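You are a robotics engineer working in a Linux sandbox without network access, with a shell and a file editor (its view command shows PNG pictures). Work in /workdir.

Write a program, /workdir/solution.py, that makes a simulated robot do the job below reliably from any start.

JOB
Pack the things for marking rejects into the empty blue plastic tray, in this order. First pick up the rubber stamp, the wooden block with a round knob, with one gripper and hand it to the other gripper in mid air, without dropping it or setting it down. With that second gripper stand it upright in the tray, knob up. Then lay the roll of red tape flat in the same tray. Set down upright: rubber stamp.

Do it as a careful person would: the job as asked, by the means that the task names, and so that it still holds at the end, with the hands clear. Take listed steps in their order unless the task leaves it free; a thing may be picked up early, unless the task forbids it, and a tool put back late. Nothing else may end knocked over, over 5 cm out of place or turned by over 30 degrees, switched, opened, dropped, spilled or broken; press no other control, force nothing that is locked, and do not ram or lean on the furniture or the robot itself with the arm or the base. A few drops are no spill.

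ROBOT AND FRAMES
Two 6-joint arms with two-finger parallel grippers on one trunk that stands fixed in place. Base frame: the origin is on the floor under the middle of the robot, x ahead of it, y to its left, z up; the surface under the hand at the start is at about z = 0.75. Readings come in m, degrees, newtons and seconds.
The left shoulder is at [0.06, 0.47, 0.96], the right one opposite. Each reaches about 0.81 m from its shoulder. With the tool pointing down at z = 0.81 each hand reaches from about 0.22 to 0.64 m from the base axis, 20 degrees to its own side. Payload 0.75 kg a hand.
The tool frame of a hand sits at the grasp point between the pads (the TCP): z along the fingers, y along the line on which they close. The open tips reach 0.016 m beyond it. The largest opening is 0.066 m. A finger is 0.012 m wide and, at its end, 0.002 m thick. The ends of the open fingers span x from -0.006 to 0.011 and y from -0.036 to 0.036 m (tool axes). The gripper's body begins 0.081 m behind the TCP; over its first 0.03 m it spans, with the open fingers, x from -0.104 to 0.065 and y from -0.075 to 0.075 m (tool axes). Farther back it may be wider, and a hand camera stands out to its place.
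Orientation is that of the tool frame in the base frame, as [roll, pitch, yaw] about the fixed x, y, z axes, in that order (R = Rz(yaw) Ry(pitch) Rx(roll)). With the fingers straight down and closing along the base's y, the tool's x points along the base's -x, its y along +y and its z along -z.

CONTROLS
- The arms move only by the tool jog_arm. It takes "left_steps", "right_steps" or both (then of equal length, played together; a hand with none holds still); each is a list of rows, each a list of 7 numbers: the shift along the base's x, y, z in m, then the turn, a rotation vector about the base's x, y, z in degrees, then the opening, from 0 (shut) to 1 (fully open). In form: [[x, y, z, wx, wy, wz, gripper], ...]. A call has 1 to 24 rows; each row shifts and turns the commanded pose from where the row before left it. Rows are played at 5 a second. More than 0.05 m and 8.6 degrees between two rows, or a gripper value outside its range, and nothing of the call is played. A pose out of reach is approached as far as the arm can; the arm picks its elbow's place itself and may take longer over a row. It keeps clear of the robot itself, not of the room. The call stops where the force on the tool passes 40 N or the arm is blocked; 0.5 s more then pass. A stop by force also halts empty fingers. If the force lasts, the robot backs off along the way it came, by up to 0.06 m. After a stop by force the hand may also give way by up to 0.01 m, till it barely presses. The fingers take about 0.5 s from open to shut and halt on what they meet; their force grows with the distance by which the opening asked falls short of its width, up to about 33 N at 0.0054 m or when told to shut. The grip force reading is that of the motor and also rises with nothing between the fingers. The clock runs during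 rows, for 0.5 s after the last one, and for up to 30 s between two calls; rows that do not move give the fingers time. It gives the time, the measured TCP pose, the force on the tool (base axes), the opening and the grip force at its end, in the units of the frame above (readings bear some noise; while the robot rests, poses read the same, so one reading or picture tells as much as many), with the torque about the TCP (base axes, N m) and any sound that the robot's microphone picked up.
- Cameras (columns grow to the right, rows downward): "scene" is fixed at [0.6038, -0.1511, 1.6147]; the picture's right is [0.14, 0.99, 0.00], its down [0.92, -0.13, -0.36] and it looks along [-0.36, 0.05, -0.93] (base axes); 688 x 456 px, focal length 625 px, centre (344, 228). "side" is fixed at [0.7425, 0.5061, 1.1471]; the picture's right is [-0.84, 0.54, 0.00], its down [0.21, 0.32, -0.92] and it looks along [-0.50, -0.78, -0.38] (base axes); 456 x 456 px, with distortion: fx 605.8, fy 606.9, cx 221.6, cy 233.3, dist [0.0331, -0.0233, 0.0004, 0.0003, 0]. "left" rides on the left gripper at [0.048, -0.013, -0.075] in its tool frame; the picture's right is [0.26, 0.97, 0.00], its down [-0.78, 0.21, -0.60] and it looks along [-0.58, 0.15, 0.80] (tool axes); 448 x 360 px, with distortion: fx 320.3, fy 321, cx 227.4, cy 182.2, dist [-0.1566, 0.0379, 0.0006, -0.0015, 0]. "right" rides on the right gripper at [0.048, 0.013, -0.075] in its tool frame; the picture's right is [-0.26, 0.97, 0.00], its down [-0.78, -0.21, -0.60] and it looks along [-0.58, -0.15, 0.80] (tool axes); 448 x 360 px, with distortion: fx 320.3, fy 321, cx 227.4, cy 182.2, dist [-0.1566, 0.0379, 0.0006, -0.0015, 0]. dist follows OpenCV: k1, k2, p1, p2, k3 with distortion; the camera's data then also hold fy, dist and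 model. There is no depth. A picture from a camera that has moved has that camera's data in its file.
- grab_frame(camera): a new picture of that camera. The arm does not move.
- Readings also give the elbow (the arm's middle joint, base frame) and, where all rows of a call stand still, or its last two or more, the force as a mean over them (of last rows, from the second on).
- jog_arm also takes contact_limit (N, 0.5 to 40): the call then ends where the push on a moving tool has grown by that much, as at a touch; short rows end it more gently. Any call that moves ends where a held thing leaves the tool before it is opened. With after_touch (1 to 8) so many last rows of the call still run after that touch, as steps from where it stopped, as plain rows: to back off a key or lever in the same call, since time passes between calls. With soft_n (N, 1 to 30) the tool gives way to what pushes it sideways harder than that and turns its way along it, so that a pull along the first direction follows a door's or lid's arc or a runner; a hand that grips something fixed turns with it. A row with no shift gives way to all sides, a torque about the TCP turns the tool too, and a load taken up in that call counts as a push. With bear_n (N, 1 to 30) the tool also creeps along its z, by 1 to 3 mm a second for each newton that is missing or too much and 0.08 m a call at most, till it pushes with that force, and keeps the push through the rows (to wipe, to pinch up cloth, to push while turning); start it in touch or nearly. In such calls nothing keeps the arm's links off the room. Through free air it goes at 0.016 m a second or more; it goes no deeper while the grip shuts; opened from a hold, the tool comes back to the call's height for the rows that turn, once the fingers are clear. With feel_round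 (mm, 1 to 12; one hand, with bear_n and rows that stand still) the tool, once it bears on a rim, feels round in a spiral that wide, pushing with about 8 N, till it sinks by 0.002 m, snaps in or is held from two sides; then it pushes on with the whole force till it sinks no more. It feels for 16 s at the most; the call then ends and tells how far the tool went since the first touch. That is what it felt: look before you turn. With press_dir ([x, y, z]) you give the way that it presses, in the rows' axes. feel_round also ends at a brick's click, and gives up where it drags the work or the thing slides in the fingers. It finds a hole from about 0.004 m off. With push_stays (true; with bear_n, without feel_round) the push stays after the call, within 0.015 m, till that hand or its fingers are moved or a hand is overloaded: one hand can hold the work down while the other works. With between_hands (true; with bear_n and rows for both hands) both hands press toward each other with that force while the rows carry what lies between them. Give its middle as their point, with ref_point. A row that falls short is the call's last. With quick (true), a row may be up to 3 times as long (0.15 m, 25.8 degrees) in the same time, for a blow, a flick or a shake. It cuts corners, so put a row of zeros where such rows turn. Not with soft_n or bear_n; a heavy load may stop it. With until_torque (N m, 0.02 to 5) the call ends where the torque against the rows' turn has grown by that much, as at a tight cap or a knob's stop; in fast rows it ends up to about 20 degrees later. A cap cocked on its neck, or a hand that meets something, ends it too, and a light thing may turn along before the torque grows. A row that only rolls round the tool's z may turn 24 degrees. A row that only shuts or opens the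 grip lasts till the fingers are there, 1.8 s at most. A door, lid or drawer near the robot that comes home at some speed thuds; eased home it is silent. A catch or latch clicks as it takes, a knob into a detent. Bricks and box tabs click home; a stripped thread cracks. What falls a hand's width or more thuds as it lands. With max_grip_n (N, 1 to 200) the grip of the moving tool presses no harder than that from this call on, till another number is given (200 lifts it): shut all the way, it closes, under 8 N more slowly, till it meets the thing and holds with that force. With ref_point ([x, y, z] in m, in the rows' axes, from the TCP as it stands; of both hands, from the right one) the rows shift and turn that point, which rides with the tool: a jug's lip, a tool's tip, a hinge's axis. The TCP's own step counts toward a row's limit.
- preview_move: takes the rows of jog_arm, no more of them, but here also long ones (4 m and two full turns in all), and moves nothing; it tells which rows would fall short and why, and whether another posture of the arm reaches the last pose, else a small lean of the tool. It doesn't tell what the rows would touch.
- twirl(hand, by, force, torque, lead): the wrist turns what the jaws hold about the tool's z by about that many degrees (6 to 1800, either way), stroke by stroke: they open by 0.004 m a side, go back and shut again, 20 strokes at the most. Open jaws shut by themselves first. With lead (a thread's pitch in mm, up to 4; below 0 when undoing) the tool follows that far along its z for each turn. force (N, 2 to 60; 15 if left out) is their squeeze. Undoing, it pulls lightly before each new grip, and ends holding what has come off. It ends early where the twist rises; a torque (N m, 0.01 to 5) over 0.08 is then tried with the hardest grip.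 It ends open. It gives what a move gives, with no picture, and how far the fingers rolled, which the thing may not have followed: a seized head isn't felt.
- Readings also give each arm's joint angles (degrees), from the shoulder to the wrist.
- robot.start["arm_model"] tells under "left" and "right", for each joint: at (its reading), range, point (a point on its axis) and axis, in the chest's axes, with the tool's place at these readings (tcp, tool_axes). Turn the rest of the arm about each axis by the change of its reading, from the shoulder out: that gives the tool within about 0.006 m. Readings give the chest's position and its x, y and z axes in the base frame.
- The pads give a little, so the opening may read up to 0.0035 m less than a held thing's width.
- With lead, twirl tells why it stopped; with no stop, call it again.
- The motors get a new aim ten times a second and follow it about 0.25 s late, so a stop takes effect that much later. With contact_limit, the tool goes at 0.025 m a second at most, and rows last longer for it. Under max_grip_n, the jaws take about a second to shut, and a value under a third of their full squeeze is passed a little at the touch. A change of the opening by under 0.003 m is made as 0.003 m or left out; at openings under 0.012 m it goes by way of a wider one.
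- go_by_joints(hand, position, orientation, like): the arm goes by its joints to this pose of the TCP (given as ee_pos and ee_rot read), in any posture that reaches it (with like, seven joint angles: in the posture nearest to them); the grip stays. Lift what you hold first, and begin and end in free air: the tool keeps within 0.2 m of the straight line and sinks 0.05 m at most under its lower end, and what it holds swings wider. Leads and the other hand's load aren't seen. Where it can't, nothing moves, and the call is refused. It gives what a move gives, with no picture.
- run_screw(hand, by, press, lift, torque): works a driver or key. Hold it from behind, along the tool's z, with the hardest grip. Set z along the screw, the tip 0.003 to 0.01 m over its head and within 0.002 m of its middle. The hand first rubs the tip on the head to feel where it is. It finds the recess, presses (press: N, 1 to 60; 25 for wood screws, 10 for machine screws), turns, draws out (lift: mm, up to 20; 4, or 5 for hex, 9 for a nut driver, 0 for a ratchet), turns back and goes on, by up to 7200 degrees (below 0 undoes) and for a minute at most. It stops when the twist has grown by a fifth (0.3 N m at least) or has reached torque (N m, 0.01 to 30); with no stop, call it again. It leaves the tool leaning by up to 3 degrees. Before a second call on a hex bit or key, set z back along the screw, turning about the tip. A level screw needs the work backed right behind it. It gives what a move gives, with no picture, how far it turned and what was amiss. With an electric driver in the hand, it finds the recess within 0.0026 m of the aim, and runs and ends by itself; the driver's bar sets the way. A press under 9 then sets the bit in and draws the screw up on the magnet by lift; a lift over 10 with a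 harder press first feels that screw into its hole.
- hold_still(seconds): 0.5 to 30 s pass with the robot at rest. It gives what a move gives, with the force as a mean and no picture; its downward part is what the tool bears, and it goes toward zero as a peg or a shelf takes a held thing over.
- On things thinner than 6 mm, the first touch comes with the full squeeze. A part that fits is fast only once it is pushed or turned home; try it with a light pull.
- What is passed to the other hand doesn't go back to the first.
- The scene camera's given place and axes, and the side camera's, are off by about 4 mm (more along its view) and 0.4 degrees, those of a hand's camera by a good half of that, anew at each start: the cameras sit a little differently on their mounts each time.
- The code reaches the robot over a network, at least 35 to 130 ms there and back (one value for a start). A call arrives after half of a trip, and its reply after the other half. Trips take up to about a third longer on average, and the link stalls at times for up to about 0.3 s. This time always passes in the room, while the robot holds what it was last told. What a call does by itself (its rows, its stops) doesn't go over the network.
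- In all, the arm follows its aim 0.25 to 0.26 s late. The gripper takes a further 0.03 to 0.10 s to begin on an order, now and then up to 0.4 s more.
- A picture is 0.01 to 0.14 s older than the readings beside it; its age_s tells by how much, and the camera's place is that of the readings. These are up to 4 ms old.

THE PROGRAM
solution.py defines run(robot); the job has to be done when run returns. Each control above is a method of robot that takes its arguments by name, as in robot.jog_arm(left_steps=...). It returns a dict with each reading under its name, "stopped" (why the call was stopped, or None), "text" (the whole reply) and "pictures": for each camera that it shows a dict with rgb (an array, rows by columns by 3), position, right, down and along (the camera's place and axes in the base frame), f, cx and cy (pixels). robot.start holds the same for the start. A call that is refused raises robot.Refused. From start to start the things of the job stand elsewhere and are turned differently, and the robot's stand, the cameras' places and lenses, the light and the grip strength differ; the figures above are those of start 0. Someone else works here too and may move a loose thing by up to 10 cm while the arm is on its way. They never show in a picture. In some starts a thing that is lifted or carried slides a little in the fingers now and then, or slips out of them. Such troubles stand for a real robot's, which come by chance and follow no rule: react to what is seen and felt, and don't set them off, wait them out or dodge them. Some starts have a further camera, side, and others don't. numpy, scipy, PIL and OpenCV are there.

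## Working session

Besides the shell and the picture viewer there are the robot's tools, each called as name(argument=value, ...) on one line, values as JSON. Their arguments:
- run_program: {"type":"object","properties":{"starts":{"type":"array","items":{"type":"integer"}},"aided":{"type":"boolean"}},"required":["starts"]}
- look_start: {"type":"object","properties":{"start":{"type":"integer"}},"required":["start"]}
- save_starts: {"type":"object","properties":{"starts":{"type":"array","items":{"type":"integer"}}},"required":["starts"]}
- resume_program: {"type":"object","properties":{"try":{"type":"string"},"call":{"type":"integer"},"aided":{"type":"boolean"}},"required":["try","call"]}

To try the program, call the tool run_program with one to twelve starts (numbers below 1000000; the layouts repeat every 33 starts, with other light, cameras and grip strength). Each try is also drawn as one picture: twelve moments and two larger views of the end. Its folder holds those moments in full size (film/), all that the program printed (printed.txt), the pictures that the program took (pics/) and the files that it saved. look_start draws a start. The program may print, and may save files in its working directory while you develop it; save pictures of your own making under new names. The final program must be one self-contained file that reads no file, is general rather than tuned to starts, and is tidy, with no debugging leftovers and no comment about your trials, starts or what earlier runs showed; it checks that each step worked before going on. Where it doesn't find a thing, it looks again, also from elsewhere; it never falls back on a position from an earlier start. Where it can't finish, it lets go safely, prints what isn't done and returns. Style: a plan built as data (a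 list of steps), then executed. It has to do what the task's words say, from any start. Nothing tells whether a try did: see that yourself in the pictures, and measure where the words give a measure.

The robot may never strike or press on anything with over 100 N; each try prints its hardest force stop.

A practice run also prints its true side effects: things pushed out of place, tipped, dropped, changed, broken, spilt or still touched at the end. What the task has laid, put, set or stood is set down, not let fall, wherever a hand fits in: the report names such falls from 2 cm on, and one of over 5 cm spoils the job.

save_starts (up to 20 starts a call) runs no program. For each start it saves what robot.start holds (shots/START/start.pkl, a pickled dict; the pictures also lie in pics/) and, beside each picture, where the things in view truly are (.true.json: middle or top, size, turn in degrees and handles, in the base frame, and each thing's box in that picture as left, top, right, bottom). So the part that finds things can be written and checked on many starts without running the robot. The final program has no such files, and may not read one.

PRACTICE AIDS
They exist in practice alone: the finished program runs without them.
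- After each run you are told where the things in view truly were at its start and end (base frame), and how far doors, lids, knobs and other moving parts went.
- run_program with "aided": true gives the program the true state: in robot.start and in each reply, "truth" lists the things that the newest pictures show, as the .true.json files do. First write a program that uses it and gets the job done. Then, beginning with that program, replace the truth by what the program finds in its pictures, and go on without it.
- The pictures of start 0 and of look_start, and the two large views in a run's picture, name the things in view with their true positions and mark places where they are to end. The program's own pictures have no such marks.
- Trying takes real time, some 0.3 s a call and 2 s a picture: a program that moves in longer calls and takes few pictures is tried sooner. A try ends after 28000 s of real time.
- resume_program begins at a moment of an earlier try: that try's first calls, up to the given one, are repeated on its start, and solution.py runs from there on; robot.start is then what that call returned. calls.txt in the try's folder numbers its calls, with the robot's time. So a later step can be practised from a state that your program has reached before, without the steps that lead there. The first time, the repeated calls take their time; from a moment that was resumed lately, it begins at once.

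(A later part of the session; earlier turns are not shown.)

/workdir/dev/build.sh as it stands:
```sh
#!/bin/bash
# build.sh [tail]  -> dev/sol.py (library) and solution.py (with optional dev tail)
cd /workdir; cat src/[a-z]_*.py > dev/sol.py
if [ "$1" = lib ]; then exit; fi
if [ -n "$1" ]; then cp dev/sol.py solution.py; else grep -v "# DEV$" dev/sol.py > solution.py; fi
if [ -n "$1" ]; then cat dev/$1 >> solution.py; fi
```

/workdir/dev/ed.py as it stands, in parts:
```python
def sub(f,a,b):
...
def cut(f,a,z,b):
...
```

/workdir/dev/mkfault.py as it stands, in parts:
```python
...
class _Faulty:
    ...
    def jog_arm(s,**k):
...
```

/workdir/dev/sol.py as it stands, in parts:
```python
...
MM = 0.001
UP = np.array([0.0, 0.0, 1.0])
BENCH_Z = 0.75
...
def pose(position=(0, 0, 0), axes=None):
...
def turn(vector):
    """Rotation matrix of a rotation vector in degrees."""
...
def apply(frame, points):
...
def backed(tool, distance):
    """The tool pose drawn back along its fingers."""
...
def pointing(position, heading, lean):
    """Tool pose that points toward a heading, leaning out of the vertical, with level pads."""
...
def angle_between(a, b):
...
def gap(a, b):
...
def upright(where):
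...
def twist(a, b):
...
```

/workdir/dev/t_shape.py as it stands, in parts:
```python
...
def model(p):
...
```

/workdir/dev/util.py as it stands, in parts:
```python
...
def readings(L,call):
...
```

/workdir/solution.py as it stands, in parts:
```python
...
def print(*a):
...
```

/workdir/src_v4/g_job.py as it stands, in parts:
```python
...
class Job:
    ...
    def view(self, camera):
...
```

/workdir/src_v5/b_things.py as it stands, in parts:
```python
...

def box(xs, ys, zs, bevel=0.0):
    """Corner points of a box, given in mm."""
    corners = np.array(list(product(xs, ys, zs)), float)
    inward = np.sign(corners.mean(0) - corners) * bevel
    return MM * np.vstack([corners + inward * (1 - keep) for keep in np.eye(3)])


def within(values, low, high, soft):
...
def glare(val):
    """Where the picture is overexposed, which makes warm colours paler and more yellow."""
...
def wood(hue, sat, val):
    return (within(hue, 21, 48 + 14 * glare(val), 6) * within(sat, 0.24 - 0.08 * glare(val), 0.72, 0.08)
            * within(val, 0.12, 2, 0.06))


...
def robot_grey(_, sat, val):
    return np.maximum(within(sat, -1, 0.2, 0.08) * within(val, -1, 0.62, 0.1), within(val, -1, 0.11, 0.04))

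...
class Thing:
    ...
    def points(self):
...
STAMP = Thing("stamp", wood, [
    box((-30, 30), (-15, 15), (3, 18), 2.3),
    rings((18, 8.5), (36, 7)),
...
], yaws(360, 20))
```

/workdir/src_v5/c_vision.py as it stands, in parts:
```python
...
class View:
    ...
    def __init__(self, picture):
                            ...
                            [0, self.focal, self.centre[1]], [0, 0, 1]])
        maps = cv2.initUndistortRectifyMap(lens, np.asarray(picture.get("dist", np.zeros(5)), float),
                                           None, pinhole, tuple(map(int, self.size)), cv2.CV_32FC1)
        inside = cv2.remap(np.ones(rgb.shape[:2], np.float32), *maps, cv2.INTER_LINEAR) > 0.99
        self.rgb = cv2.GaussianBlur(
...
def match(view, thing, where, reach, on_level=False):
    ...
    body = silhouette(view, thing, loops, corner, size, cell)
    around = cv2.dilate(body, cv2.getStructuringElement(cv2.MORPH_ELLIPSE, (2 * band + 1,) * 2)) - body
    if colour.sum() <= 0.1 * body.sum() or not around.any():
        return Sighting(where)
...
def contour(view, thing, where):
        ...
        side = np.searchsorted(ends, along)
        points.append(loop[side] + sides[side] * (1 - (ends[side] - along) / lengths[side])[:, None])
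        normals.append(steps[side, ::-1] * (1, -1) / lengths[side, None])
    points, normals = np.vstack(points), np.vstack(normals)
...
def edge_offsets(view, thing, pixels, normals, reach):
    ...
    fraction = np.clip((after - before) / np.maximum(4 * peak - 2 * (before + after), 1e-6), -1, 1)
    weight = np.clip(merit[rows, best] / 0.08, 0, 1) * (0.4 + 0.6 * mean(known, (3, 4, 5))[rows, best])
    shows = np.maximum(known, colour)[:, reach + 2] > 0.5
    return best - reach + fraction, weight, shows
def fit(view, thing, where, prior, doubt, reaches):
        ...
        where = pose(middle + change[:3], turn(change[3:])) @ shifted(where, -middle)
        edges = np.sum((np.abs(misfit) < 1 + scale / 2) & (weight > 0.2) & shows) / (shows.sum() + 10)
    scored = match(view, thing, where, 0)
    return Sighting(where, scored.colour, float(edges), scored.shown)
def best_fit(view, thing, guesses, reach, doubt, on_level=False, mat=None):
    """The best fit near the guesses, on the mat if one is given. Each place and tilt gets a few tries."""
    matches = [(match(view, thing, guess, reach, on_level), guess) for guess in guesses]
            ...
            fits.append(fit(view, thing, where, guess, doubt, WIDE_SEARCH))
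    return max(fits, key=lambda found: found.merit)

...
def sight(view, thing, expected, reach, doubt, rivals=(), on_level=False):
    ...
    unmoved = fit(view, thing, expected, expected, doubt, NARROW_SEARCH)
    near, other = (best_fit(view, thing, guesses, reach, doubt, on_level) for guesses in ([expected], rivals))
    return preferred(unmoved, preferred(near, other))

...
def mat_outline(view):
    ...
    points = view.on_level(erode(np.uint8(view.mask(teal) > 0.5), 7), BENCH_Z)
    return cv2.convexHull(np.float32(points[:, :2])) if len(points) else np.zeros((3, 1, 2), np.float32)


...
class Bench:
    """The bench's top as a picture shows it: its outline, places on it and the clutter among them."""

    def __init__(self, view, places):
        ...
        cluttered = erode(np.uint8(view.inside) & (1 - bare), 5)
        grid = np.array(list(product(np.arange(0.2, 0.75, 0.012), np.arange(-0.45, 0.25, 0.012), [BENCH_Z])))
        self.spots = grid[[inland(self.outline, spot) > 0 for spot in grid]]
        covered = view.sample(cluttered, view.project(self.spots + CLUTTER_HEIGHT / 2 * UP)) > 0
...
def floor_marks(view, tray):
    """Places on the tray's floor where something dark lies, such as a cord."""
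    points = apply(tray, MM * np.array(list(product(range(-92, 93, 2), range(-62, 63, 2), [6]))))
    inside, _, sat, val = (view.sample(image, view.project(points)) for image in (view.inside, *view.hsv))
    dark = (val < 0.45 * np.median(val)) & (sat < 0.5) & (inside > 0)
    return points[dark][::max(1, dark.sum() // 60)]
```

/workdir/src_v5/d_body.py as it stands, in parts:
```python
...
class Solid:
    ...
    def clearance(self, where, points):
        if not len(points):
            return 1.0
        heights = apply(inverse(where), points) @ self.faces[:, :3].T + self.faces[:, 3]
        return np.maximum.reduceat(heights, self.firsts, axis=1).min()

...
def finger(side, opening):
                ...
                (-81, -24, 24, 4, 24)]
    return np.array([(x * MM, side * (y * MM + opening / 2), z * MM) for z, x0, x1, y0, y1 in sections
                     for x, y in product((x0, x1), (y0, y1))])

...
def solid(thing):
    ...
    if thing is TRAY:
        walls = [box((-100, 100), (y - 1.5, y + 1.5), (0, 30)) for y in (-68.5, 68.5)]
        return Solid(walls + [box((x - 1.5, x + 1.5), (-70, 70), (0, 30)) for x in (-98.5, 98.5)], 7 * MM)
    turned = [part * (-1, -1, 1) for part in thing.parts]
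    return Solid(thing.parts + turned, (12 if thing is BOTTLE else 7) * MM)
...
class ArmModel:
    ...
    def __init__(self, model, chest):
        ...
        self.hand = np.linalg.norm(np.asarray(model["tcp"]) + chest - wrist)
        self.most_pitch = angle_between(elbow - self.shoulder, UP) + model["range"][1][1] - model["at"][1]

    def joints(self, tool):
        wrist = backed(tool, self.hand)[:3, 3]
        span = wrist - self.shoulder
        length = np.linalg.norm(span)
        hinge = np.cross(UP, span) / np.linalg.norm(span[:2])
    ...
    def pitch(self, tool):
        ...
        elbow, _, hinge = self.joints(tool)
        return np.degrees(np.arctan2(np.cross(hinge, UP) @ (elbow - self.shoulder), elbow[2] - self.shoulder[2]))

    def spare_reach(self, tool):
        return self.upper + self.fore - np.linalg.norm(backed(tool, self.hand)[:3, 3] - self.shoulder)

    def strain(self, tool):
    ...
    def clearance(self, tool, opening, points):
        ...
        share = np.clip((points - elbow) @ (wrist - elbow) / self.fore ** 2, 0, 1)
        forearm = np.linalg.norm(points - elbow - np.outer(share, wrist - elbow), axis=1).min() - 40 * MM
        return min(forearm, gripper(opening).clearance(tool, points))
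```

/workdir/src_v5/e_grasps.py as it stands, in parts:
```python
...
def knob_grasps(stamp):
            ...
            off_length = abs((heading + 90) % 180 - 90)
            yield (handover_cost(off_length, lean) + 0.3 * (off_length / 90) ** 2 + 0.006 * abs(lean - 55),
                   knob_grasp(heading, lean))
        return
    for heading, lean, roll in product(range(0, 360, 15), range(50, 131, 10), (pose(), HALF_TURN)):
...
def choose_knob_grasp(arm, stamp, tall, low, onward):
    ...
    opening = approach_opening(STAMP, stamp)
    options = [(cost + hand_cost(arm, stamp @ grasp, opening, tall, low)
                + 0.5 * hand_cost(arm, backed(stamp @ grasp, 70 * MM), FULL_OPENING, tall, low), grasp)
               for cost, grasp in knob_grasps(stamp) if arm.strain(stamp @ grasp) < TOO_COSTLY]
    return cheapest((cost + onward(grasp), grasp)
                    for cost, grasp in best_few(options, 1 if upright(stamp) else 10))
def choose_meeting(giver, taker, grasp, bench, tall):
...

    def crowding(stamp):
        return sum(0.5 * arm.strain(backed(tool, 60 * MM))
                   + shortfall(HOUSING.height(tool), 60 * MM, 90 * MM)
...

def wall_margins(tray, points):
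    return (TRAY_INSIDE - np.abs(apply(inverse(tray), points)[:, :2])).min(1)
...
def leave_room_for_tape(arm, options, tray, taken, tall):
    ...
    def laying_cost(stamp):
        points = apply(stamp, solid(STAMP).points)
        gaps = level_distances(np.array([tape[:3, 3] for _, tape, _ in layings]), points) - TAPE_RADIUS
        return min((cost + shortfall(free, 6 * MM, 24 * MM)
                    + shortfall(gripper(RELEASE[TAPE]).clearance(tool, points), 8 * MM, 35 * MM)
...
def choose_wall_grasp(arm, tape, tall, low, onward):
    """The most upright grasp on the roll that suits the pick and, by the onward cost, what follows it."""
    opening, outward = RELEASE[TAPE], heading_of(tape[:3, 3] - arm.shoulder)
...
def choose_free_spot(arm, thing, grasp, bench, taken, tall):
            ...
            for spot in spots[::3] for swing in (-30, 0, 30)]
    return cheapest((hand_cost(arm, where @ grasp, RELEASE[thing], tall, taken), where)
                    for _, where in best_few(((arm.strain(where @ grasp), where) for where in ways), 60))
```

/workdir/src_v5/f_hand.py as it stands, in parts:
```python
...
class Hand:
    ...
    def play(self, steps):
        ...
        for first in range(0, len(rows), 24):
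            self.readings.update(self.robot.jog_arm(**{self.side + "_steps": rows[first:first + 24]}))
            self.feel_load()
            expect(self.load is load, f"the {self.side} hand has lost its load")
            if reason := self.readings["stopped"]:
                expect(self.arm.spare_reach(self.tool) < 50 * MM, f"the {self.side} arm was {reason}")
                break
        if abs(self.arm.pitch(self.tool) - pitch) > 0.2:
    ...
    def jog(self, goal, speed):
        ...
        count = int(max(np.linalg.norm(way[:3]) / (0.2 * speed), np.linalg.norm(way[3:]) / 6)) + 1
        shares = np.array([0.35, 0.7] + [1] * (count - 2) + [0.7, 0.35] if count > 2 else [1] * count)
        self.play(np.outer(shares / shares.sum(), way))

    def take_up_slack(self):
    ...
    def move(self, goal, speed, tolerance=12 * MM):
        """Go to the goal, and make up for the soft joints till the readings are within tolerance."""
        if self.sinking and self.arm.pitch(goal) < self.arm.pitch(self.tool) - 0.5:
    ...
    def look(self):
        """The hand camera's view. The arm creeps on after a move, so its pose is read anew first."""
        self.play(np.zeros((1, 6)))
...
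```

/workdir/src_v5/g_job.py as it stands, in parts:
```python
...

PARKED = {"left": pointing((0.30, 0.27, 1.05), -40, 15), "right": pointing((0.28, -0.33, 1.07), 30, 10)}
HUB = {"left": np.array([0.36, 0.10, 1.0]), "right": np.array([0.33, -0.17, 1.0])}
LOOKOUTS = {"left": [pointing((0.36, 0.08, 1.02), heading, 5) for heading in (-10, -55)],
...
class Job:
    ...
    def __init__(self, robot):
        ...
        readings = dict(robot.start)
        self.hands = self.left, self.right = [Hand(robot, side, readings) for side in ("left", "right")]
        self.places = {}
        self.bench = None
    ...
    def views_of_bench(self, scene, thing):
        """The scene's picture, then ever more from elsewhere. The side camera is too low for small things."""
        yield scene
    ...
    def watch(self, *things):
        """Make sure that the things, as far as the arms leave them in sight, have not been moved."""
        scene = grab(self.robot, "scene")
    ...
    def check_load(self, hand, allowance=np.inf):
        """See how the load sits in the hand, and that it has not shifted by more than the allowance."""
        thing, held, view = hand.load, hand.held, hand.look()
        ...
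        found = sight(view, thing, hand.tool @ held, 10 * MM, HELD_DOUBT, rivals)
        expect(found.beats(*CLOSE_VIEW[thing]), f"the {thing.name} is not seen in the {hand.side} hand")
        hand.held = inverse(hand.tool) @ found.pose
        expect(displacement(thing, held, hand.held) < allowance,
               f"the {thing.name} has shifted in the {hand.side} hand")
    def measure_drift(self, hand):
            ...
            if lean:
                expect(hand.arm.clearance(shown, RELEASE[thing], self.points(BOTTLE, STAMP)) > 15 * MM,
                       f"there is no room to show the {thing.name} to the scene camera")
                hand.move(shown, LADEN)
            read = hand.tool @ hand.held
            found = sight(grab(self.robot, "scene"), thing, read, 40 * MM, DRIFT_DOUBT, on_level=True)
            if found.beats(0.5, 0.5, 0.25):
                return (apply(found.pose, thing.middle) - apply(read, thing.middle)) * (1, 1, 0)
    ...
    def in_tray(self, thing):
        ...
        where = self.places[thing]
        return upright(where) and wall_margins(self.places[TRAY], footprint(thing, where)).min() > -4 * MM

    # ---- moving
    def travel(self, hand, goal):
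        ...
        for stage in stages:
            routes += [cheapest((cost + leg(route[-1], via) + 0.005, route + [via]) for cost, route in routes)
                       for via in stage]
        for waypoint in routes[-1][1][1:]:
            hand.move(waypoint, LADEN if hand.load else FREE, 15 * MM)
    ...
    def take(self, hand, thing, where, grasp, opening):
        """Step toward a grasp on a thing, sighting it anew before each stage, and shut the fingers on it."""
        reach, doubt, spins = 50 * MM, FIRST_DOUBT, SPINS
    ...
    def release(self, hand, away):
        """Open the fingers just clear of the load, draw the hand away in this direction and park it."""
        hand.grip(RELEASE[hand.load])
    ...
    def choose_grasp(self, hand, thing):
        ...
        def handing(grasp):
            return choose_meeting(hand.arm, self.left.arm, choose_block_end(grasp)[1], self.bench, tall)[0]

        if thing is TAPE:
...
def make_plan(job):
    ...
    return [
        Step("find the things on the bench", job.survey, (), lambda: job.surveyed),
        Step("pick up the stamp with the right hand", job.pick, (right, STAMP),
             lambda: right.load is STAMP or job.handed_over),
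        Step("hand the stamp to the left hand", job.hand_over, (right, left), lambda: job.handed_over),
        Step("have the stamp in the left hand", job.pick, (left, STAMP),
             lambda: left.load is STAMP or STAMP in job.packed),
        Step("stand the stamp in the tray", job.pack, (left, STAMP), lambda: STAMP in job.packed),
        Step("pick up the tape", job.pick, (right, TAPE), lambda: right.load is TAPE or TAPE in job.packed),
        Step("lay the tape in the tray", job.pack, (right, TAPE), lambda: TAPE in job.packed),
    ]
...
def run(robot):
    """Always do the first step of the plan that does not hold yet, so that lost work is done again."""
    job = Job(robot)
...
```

```bash
cd /workdir/dev; cat > e_wrap.py <<'EOF'
from ed import *
B,C,D,E,F,G='b_things.py','c_vision.py','d_body.py','e_grasps.py','f_hand.py','g_job.py'
sub(B,'''    return (within(hue, 21, 48 + 14 * glare(val), 6) * within(sat, 0.24 - 0.08 * glare(val), 0.72, 0.08)
            * within(val, 0.12, 2, 0.06))''','''    return (within(hue, 21, 48 + 14 * glare(val), 6)
            * within(sat, 0.24 - 0.08 * glare(val), 0.72, 0.08) * within(val, 0.12, 2, 0.06))''')
sub(B,'''    return np.maximum(within(sat, -1, 0.2, 0.08) * within(val, -1, 0.62, 0.1), within(val, -1, 0.11, 0.04))''',
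'''    grey = within(sat, -1, 0.2, 0.08) * within(val, -1, 0.62, 0.1)
    return np.maximum(grey, within(val, -1, 0.11, 0.04))''')
sub(C,'''        maps = cv2.initUndistortRectifyMap(lens, np.asarray(picture.get("dist", np.zeros(5)), float),
                                           None, pinhole, tuple(map(int, self.size)), cv2.CV_32FC1)
''','''        distortion = np.asarray(picture.get("dist", np.zeros(5)), float)
        maps = cv2.initUndistortRectifyMap(lens, distortion, None, pinhole,
                                           tuple(map(int, self.size)), cv2.CV_32FC1)
''')
sub(C,'''    around = cv2.dilate(body, cv2.getStructuringElement(cv2.MORPH_ELLIPSE, (2 * band + 1,) * 2)) - body
''','''    disc = cv2.getStructuringElement(cv2.MORPH_ELLIPSE, (2 * band + 1,) * 2)
    around = cv2.dilate(body, disc) - body
''')
sub(C,'''        points.append(loop[side] + sides[side] * (1 - (ends[side] - along) / lengths[side])[:, None])
''','''        share = 1 - (ends[side] - along) / lengths[side]
        points.append(loop[side] + sides[side] * share[:, None])
''')
sub(C,'''    weight = np.clip(merit[rows, best] / 0.08, 0, 1) * (0.4 + 0.6 * mean(known, (3, 4, 5))[rows, best])
''','''    unhidden = mean(known, (3, 4, 5))[rows, best]
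    weight = np.clip(merit[rows, best] / 0.08, 0, 1) * (0.4 + 0.6 * unhidden)
''')
sub(C,'''        edges = np.sum((np.abs(misfit) < 1 + scale / 2) & (weight > 0.2) & shows) / (shows.sum() + 10)
''','''        agreeing = (np.abs(misfit) < 1 + scale / 2) & (weight > 0.2) & shows
        edges = agreeing.sum() / (shows.sum() + 10)
''')
cut(C,'''    """The best fit near the guesses, on the mat''','''    return max(fits''','''    """The best fit near the guesses, on the mat if given. Each place and tilt gets a few tries."""
    matches = [(match(view, thing, guess, reach, on_level), guess) for guess in guesses]
    fits, tried = [Sighting(pose())], []
    for found, guess in sorted(matches, key=lambda pair: -pair[0].colour):
        where = found.pose
        off_mat = mat is not None and inland(mat, apply(where, thing.middle)) < -15 * MM
        if found.colour < 0.2 or off_mat:
            continue
        alike = [other for other in tried
                 if gap(other, where) < 80 * MM and abs(other - where)[2, 2] < 0.2]
        repeated = any(gap(other, where) <= 20 * MM and twist(other, where) <= 1 for other in alike)
        if len(alike) < 8 and not repeated:
            tried.append(where)
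            fits.append(fit(view, thing, where, guess, doubt, WIDE_SEARCH))
''')
sub(C,'''    near, other = (best_fit(view, thing, guesses, reach, doubt, on_level) for guesses in ([expected], rivals))
''','''    near = best_fit(view, thing, [expected], reach, doubt, on_level)
    other = best_fit(view, thing, rivals, reach, doubt, on_level)
''')
sub(C,'''    return cv2.convexHull(np.float32(points[:, :2])) if len(points) else np.zeros((3, 1, 2), np.float32)
''','''    if not len(points):
        return np.zeros((3, 1, 2), np.float32)
    return cv2.convexHull(np.float32(points[:, :2]))
''')
sub(C,'''"""The bench's top as a picture shows it: its outline, places on it and the clutter among them."""''',
'''"""The bench's top as a picture shows it: its outline, spots on it and the cluttered ones."""''')
sub(C,'''        grid = np.array(list(product(np.arange(0.2, 0.75, 0.012), np.arange(-0.45, 0.25, 0.012), [BENCH_Z])))
''','''        grid = lattice(np.arange(0.2, 0.75, 0.012), np.arange(-0.45, 0.25, 0.012), [BENCH_Z])
''')
sub(C,'''    points = apply(tray, MM * np.array(list(product(range(-92, 93, 2), range(-62, 63, 2), [6]))))
    inside, _, sat, val = (view.sample(image, view.project(points)) for image in (view.inside, *view.hsv))
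''','''    points = apply(tray, MM * lattice(range(-92, 93, 2), range(-62, 63, 2), [6]))
    pixels = view.project(points)
    inside, _, sat, val = (view.sample(image, pixels) for image in (view.inside, *view.hsv))
''')
sub(B,'''def box(xs, ys, zs, bevel=0.0):
    """Corner points of a box, given in mm."""
    corners = np.array(list(product(xs, ys, zs)), float)
''','''def lattice(xs, ys, zs):
    return np.array(list(product(xs, ys, zs)), float)


def box(xs, ys, zs, bevel=0.0):
    """Corner points of a box, given in mm."""
    corners = lattice(xs, ys, zs)
''')
sub(D,'''    return np.array([(x * MM, side * (y * MM + opening / 2), z * MM) for z, x0, x1, y0, y1 in sections
                     for x, y in product((x0, x1), (y0, y1))])''','''    return np.array([(x * MM, side * (y * MM + opening / 2), z * MM)
                     for z, x0, x1, y0, y1 in sections for x, y in product((x0, x1), (y0, y1))])''')
sub(D,'''        walls = [box((-100, 100), (y - 1.5, y + 1.5), (0, 30)) for y in (-68.5, 68.5)]
        return Solid(walls + [box((x - 1.5, x + 1.5), (-70, 70), (0, 30)) for x in (-98.5, 98.5)], 7 * MM)
''','''        sides = [box((-100, 100), (y - 1.5, y + 1.5), (0, 30)) for y in (-68.5, 68.5)]
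        ends = [box((x - 1.5, x + 1.5), (-70, 70), (0, 30)) for x in (-98.5, 98.5)]
        return Solid(sides + ends, 7 * MM)
''')
sub(D,'''        self.most_pitch = angle_between(elbow - self.shoulder, UP) + model["range"][1][1] - model["at"][1]
''','''        pitch_left = model["range"][1][1] - model["at"][1]
        self.most_pitch = angle_between(elbow - self.shoulder, UP) + pitch_left
''')
sub(D,'''        return np.degrees(np.arctan2(np.cross(hinge, UP) @ (elbow - self.shoulder), elbow[2] - self.shoulder[2]))
''','''        upper_arm = elbow - self.shoulder
        return np.degrees(np.arctan2(np.cross(hinge, UP) @ upper_arm, upper_arm[2]))
''')
sub(D,'''        return self.upper + self.fore - np.linalg.norm(backed(tool, self.hand)[:3, 3] - self.shoulder)
''','''        wrist = backed(tool, self.hand)[:3, 3]
        return self.upper + self.fore - np.linalg.norm(wrist - self.shoulder)
''')
sub(D,'''        forearm = np.linalg.norm(points - elbow - np.outer(share, wrist - elbow), axis=1).min() - 40 * MM
        return min(forearm, gripper''','''        forearm = np.linalg.norm(points - elbow - np.outer(share, wrist - elbow), axis=1).min()
        return min(forearm - 40 * MM, gripper''')
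sub(E,'''            yield (handover_cost(off_length, lean) + 0.3 * (off_length / 90) ** 2 + 0.006 * abs(lean - 55),
                   knob_grasp(heading, lean))
''','''            awkwardness = 0.3 * (off_length / 90) ** 2 + 0.006 * abs(lean - 55)
            yield handover_cost(off_length, lean) + awkwardness, knob_grasp(heading, lean)
''')
sub(E,'''    options = [(cost + hand_cost(arm, stamp @ grasp, opening, tall, low)
                + 0.5 * hand_cost(arm, backed(stamp @ grasp, 70 * MM), FULL_OPENING, tall, low), grasp)
               for cost, grasp in knob_grasps(stamp) if arm.strain(stamp @ grasp) < TOO_COSTLY]
''','''
    def picking(tool):
        return (hand_cost(arm, tool, opening, tall, low)
                + 0.5 * hand_cost(arm, backed(tool, 70 * MM), FULL_OPENING, tall, low))

    options = [(cost + picking(stamp @ grasp), grasp)
               for cost, grasp in knob_grasps(stamp) if arm.strain(stamp @ grasp) < TOO_COSTLY]
''')
cut(E,'''    def crowding(stamp):
        return sum(0.5''','''def wall_margins''','''    def crowding(arm, tool):
        rooms = [arm.clearance(backed(tool, back), BLOCK_OPENING, tall) for back in (0, 60 * MM)]
        return (0.5 * arm.strain(backed(tool, 60 * MM))
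                + shortfall(HOUSING.height(tool), 60 * MM, 90 * MM)
                + sum(shortfall(room, 30 * MM, 70 * MM) for room in rooms))

    def best_of(height, turns):
        spots = lattice(np.arange(0.36, 0.5, 0.04), np.arange(-0.16, 0, 0.04), [BENCH_Z + height])
        stamps = [pose(spot, axes) for spot, axes in product(spots, turns)]
        options = best_few(((strain(stamp), stamp) for stamp in stamps), 150)
        return cheapest((cost + sum(crowding(*pair) for pair in tools(stamp)), stamp)
                        for cost, stamp in options)

    standing = [turn((0, tilt, 0)) @ turn(UP * yaw)
                for yaw, tilt in product(range(40, 141, 10), (0, -12, -24))]
    rolled = [turn(UP * yaw) @ turn((roll, 0, 0))
              for yaw, roll in product(range(40, 141, 20), range(-120, 121, 20))]
    best = best_of(75 * MM, standing)
    return best if best[0] < 3 else cheapest([best, best_of(120 * MM, rolled)])


''')
sub(E,'''        gaps = level_distances(np.array([tape[:3, 3] for _, tape, _ in layings]), points) - TAPE_RADIUS
''','''        centres = np.array([tape[:3, 3] for _, tape, _ in layings])
        gaps = level_distances(centres, points) - TAPE_RADIUS
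''')
sub(E,'''"""The most upright grasp on the roll that suits the pick and, by the onward cost, what follows it."""''',
'''"""The most upright grasp on the roll that suits the pick and, by the onward cost, the rest."""''')
sub(E,'''    return cheapest((hand_cost(arm, where @ grasp, RELEASE[thing], tall, taken), where)
                    for _, where in best_few(((arm.strain(where @ grasp), where) for where in ways), 60))
''','''    options = best_few(((arm.strain(where @ grasp), where) for where in ways), 60)
    return cheapest((hand_cost(arm, where @ grasp, RELEASE[thing], tall, taken), where)
                    for _, where in options)
''')
sub(F,'''            self.readings.update(self.robot.jog_arm(**{self.side + "_steps": rows[first:first + 24]}))
''','''            call = {self.side + "_steps": rows[first:first + 24]}
            self.readings.update(self.robot.jog_arm(**call))
''')
sub(F,'''                expect(self.arm.spare_reach(self.tool) < 50 * MM, f"the {self.side} arm was {reason}")
''','''                stretched = self.arm.spare_reach(self.tool) < 50 * MM
                expect(stretched, f"the {self.side} arm was {reason}")
''')
sub(F,'''        shares = np.array([0.35, 0.7] + [1] * (count - 2) + [0.7, 0.35] if count > 2 else [1] * count)
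        self.play(np.outer(shares / shares.sum(), way))
''','''        shares = [0.35, 0.7] + [1] * (count - 2) + [0.7, 0.35] if count > 2 else [1] * count
        self.play(np.outer(shares, way) / sum(shares))
''')
sub(F,'''"""Go to the goal, and make up for the soft joints till the readings are within tolerance."""''','''"""Go to the goal, making up for the soft joints till the readings are within tolerance."""''')
sub(F,'''"""The hand camera's view. The arm creeps on after a move, so its pose is read anew first."""''','''"""The hand camera's view. The arm creeps on after a move, so its pose is read anew."""''')
sub(G,'''PARKED = {"left": pointing((0.30, 0.27, 1.05), -40, 15), "right": pointing((0.28, -0.33, 1.07), 30, 10)}''',
'''PARKED = {"left": pointing((0.30, 0.27, 1.05), -40, 15),
          "right": pointing((0.28, -0.33, 1.07), 30, 10)}''')
sub(G,'''        self.hands = self.left, self.right = [Hand(robot, side, readings) for side in ("left", "right")]
''','''        self.left, self.right = Hand(robot, "left", readings), Hand(robot, "right", readings)
        self.hands = self.left, self.right
''')
sub(G,'''"""The scene's picture, then ever more from elsewhere. The side camera is too low for small things."""''',
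'''"""The scene's picture, then others. The side camera is too low for small things."""''')
sub(G,'''"""Make sure that the things, as far as the arms leave them in sight, have not been moved."""''',
'''"""Make sure that the things, as far as the arms leave them in sight, are in place."""''')
sub(G,'''"""See how the load sits in the hand, and that it has not shifted by more than the allowance."""''',
'''"""See how the load sits in the hand, and that it has shifted less than the allowance."""''')
sub(G,'''        expect(found.beats(*CLOSE_VIEW[thing]), f"the {thing.name} is not seen in the {hand.side} hand")
''','''        expect(found.beats(*CLOSE_VIEW[thing]),
               f"the {thing.name} is not seen in the {hand.side} hand")
''')
sub(G,'''                expect(hand.arm.clearance(shown, RELEASE[thing], self.points(BOTTLE, STAMP)) > 15 * MM,
                       f"there is no room to show the {thing.name} to the scene camera")
''','''                room = hand.arm.clearance(shown, RELEASE[thing], self.points(BOTTLE, STAMP))
                expect(room > 15 * MM, f"there is no room to show the {thing.name} to the camera")
''')
sub(G,'''            read = hand.tool @ hand.held
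            found = sight(grab(self.robot, "scene"), thing, read, 40 * MM, DRIFT_DOUBT, on_level=True)
''','''            scene, read = grab(self.robot, "scene"), hand.tool @ hand.held
            found = sight(scene, thing, read, 40 * MM, DRIFT_DOUBT, on_level=True)
''')
sub(G,'''        return upright(where) and wall_margins(self.places[TRAY], footprint(thing, where)).min() > -4 * MM
''','''        margins = wall_margins(self.places[TRAY], footprint(thing, where))
        return upright(where) and margins.min() > -4 * MM
''')
sub(G,'''            routes += [cheapest((cost + leg(route[-1], via) + 0.005, route + [via]) for cost, route in routes)
                       for via in stage]
''','''            routes += [cheapest((cost + leg(route[-1], via) + 0.005, route + [via])
                                for cost, route in routes) for via in stage]
''')
sub(G,'''"""Step toward a grasp on a thing, sighting it anew before each stage, and shut the fingers on it."""''',
'''"""Step toward a grasp, sighting the thing anew before each stage, and shut the fingers."""''')
sub(G,'''"""Open the fingers just clear of the load, draw the hand away in this direction and park it."""''',
'''"""Open the fingers just clear of the load, draw away in this direction and park."""''')
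sub(G,'''            return choose_meeting(hand.arm, self.left.arm, choose_block_end(grasp)[1], self.bench, tall)[0]
''','''            _, turned = choose_block_end(grasp)
            return choose_meeting(hand.arm, self.left.arm, turned, self.bench, tall)[0]
''')
sub(G,'''        Step("hand the stamp to the left hand", job.hand_over, (right, left), lambda: job.handed_over),
''','''        Step("hand the stamp to the left hand", job.hand_over, (right, left),
             lambda: job.handed_over),
''')
sub(G,'''        Step("find the things on the bench", job.survey, (), lambda: job.surveyed),
''','''        Step("find the things on the bench", job.survey, (),
             lambda: job.surveyed),
''')
sub(G,'''(left, STAMP), lambda: STAMP in job.packed),''','''(left, STAMP),
             lambda: STAMP in job.packed),''')
sub(G,'''(right, TAPE), lambda: right.load is TAPE or TAPE in job.packed),''','''(right, TAPE),
             lambda: right.load is TAPE or TAPE in job.packed),''')
sub(G,'''(right, TAPE), lambda: TAPE in job.packed),''','''(right, TAPE),
             lambda: TAPE in job.packed),''')
sub(G,'''"""Always do the first step of the plan that does not hold yet, so that lost work is done again."""''',
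'''"""Always do the first step of the plan that does not hold, so that lost work is redone."""''')
EOF
python e_wrap.py && ./build.sh lib && awk 'length>100 {print FNR": "length": "$0}' sol.py; wc -l sol.py; grep -n -B3 '^# -------' sol.py | head -60
```

```text
1268: 172:         print("spot", ((inverse(tray) @ where)[:2, 3] * 1000).round(), "miss", ((self.places[thing] - where)[:2, 3] * 1000).round(), "drift", (drift * 1000).round())  # DEV
1359 sol.py
19-CLUTTER_HEIGHT = 33 * MM
20-
21-
22:# ---------------------------------------------------------------- poses (4 x 4 matrices)
--
90-    return np.linalg.norm(turn_between(a, b))
91-
92-
93:# ---------------------------------------------------------------- shapes and colours
--
203-], yaws(360, 20))
204-
205-
206:# ---------------------------------------------------------------- vision
--
515-    return points[dark][::max(1, dark.sum() // 60)]
516-
517-
518:# ---------------------------------------------------------------- the robot's body and reach
--
645-        return min(forearm - 40 * MM, gripper(opening).clearance(tool, points))
646-
647-
648:# ---------------------------------------------------------------- choosing grasps and places
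--
876-                    for _, where in options)
877-
878-
879:# ---------------------------------------------------------------- moving a hand
--
1000-        self.feel_load()
1001-
1002-
1003:# ---------------------------------------------------------------- the job
--
1297-        self.park(*self.hands)
1298-
1299-
1300:# ---------------------------------------------------------------- the plan
```

```bash
cd /workdir/dev; (time timeout 280 python t_fake.py '[0,7]') 2>&1 | tail -8; cat t_resight.py | head -50
```

```text
 0 0.8 0.2 0.4 0.7 0.5 | strain 0(ftto) lreach 43(ftto) tray 13(ltti) bottle 36(puts) hands 7(htst) stamp 30(stsi) tape 69(ltti) rreach 48(ltti) rows 420 30s
 7 0.7 0.1 0.4 0.6 0.5 | strain 0(ftto) lreach 36(ftto) tray 13(ltti) bottle 31(puts) hands 7(htst) stamp 29(stsi) tape 69(ltti) rreach 48(ltti) rows 399 32s

real	1m3.368s
user	1m16.342s
sys	0m0.115s
# replays logged sightings (old or new log format) through the present vision
from util import *
import sol,sys
from sol import *
from multiprocessing import Pool
TH={t.name:t for t in (STAMP,TAPE,TRAY,BOTTLE)}
def redo(L,s,v):
    cam=list(L[s['call']][2]['pictures'])[0]; th=TH[s['thing']]
    if 'kind' in s:
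        if s['kind']=='search': return 'search',s['expected'],search_bench(v,th,*s['args'])
        kind='drift' if cam=='scene' else 'held' if s['args'][1]==HELD_DOUBT else 'first' if s['args'][0]>.03 else 'later'
        return kind,s['expected'],sight(v,th,s['expected'],*s['args'],**s['kw'])
    g=s['guesses']
    if len(g)>7 or s['args'][0]>.06: return 'search',s['pose'],search_bench(v,th)
    e=g[0]; spins=[e@q for q in SPINS]
    if cam=='scene': return 'drift',e,sight(v,th,e,.04,DRIFT_DOUBT,on_level=True)
    if len(g)==7: return 'held',e,sight(v,th,e,.01,HELD_DOUBT,g[1:]+spins)
    if s['args'][0]>.03: return 'first',e,sight(v,th,e,.05,FIRST_DOUBT,spins)
    return 'later',e,sight(v,th,e,.01,LATER_DOUBT)
def one(d):
    run=d.split('/')[-1]; L,S,st=load(run); views={}; out=[]; stats=[]
    for i,s in enumerate(S):
        if SKIP_SEARCH and ('kind' not in s and (len(s['guesses'])>7 or s['args'][0]>.06) or s.get('kind')=='search'): continue
        cam,p=list(L[s['call']][2]['pictures'].items())[0]
        if s['call'] not in views: views={s['call']:View(p)}
        v=views[s['call']]; th=TH[s['thing']]
        k,e,f=redo(L,s,v)
        kind=(cam if cam in('scene','side') else 'hand',th.name,k)
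        dd=displacement(th,f.pose,s['pose'])*1e3
        stats.append((kind,(f.colour,f.edges,s['q'][0],s['q'][1],displacement(th,f.pose,e)*1e3)))
        if dd>2.5 and th is not BOTTLE: out.append(' '.join(map(str,[run,i,*kind,'d%.0f'%dd,'old %.2f %.2f new %.2f %.2f s%.2f'%(*s['q'][:2],f.colour,f.edges,f.shown),'from guess %.0f tw %.0f'%(1e3*displacement(th,f.pose,e),twist(f.pose,e))])))
    return out,stats
SKIP_SEARCH='-s' in sys.argv
if __name__=='__main__':
    stats={}
    with Pool(2) as p:
        for out,st in p.imap(one,sorted(sum((glob.glob('/workdir/runs/'+g) for g in sys.argv[1:]),[]))):
            for o in out: print(o,flush=True)
            for k,v in st: stats.setdefault(k,[]).append(v)
    np.set_printoptions(precision=2,suppress=True,linewidth=200)
    for k in sorted(stats):
        a=np.array(stats[k]); print(k,len(a),'c',np.percentile(a[:,0],[0,5,50]),'e',np.percentile(a[:,1],[0,5,50]),'old c',np.percentile(a[:,2],[0,5,50]),'e',np.percentile(a[:,3],[0,5,50]),'disp',np.percentile(a[:,4],[50,95,100]))
```

```bash
cd /workdir/dev; (time timeout 500 python t_resight.py -s '020*') 2>&1 | tail -30
```

```text
('hand', 'stamp', 'first') 24 c [0.7  0.73 0.85] e [0.78 0.79 0.9 ] old c [0.7  0.73 0.85] e [0.78 0.79 0.9 ] disp [13.7  28.79 30.08]
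('hand', 'stamp', 'held') 72 c [0.45 0.49 0.64] e [0.42 0.51 0.65] old c [0.45 0.49 0.64] e [0.42 0.51 0.65] disp [1.53 2.98 5.59]
('hand', 'stamp', 'later') 72 c [0.58 0.61 0.79] e [0.66 0.74 0.91] old c [0.58 0.61 0.79] e [0.66 0.74 0.91] disp [1.7  4.43 8.84]
('hand', 'tape', 'first') 12 c [0.9  0.92 0.95] e [0.66 0.66 0.75] old c [0.9  0.92 0.95] e [0.66 0.66 0.75] disp [ 9.54 14.42 14.78]
('hand', 'tape', 'held') 48 c [0.62 0.66 0.85] e [0.45 0.51 0.69] old c [0.62 0.66 0.85] e [0.45 0.51 0.69] disp [4.01 6.56 7.77]
('hand', 'tape', 'later') 36 c [0.86 0.88 0.92] e [0.61 0.67 0.78] old c [0.86 0.88 0.92] e [0.61 0.67 0.78] disp [1.55 4.39 5.97]
('scene', 'stamp', 'drift') 15 c [0.54 0.6  0.89] e [0.33 0.42 0.77] old c [0.54 0.6  0.89] e [0.33 0.42 0.77] disp [ 8.76 18.92 20.84]
('scene', 'tape', 'drift') 19 c [0.   0.   0.62] e [0.   0.   0.73] old c [0.   0.   0.62] e [0.   0.   0.73] disp [ 7.84 13.27 14.07]

real	0m34.536s
user	1m3.247s
sys	0m0.752s
```

```bash
cd /workdir/dev; ./build.sh; cd ..; grep -n "DEV\|open(\|pickle\|truth\|print(" solution.py; wc -l solution.py; python -c "import solution; print('ok')"; md5sum solution.py; rm -rf __pycache__; python - <<'EOF'
import random,os
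random.seed(2025)
used=set(int(x) for x in os.listdir('/workdir/shots') if x.isdigit())
lay=list(range(33)); random.shuffle(lay)
out=[]
for l in lay+lay[:3]:
    while True:
        n=33*random.randrange(40,30000)+l
        if n not in used: break
    out.append(n)
print(out[:12]);print(out[12:24]);print(out[24:])
EOF
```

```text
793:def footprint(thing, where):
824:            foot = footprint(thing, level)
1105:        margins = wall_margins(self.places[TRAY], footprint(thing, where))
1335:        print(f"  setback: {setback}")
1348:            print("Not done: " + "; ".join(step.title for step in left_to_do))
1350:        print(step.title)
1354:    print("Done: the stamp stands in the tray and the tape lies beside it.")
1354 solution.py
ok
8deef5cb14afb6adf31a55cbafd12a57  solution.py
[851338, 846698, 691966, 431254, 499055, 384638, 563323, 987704, 34445, 645422, 121125, 591864]
[215550, 226441, 133212, 264581, 656409, 36352, 126820, 849588, 148521, 599008, 399203, 94948]
[635301, 499401, 828674, 301653, 480133, 880109, 625645, 191727, 890576, 790156, 351797, 571615]
```

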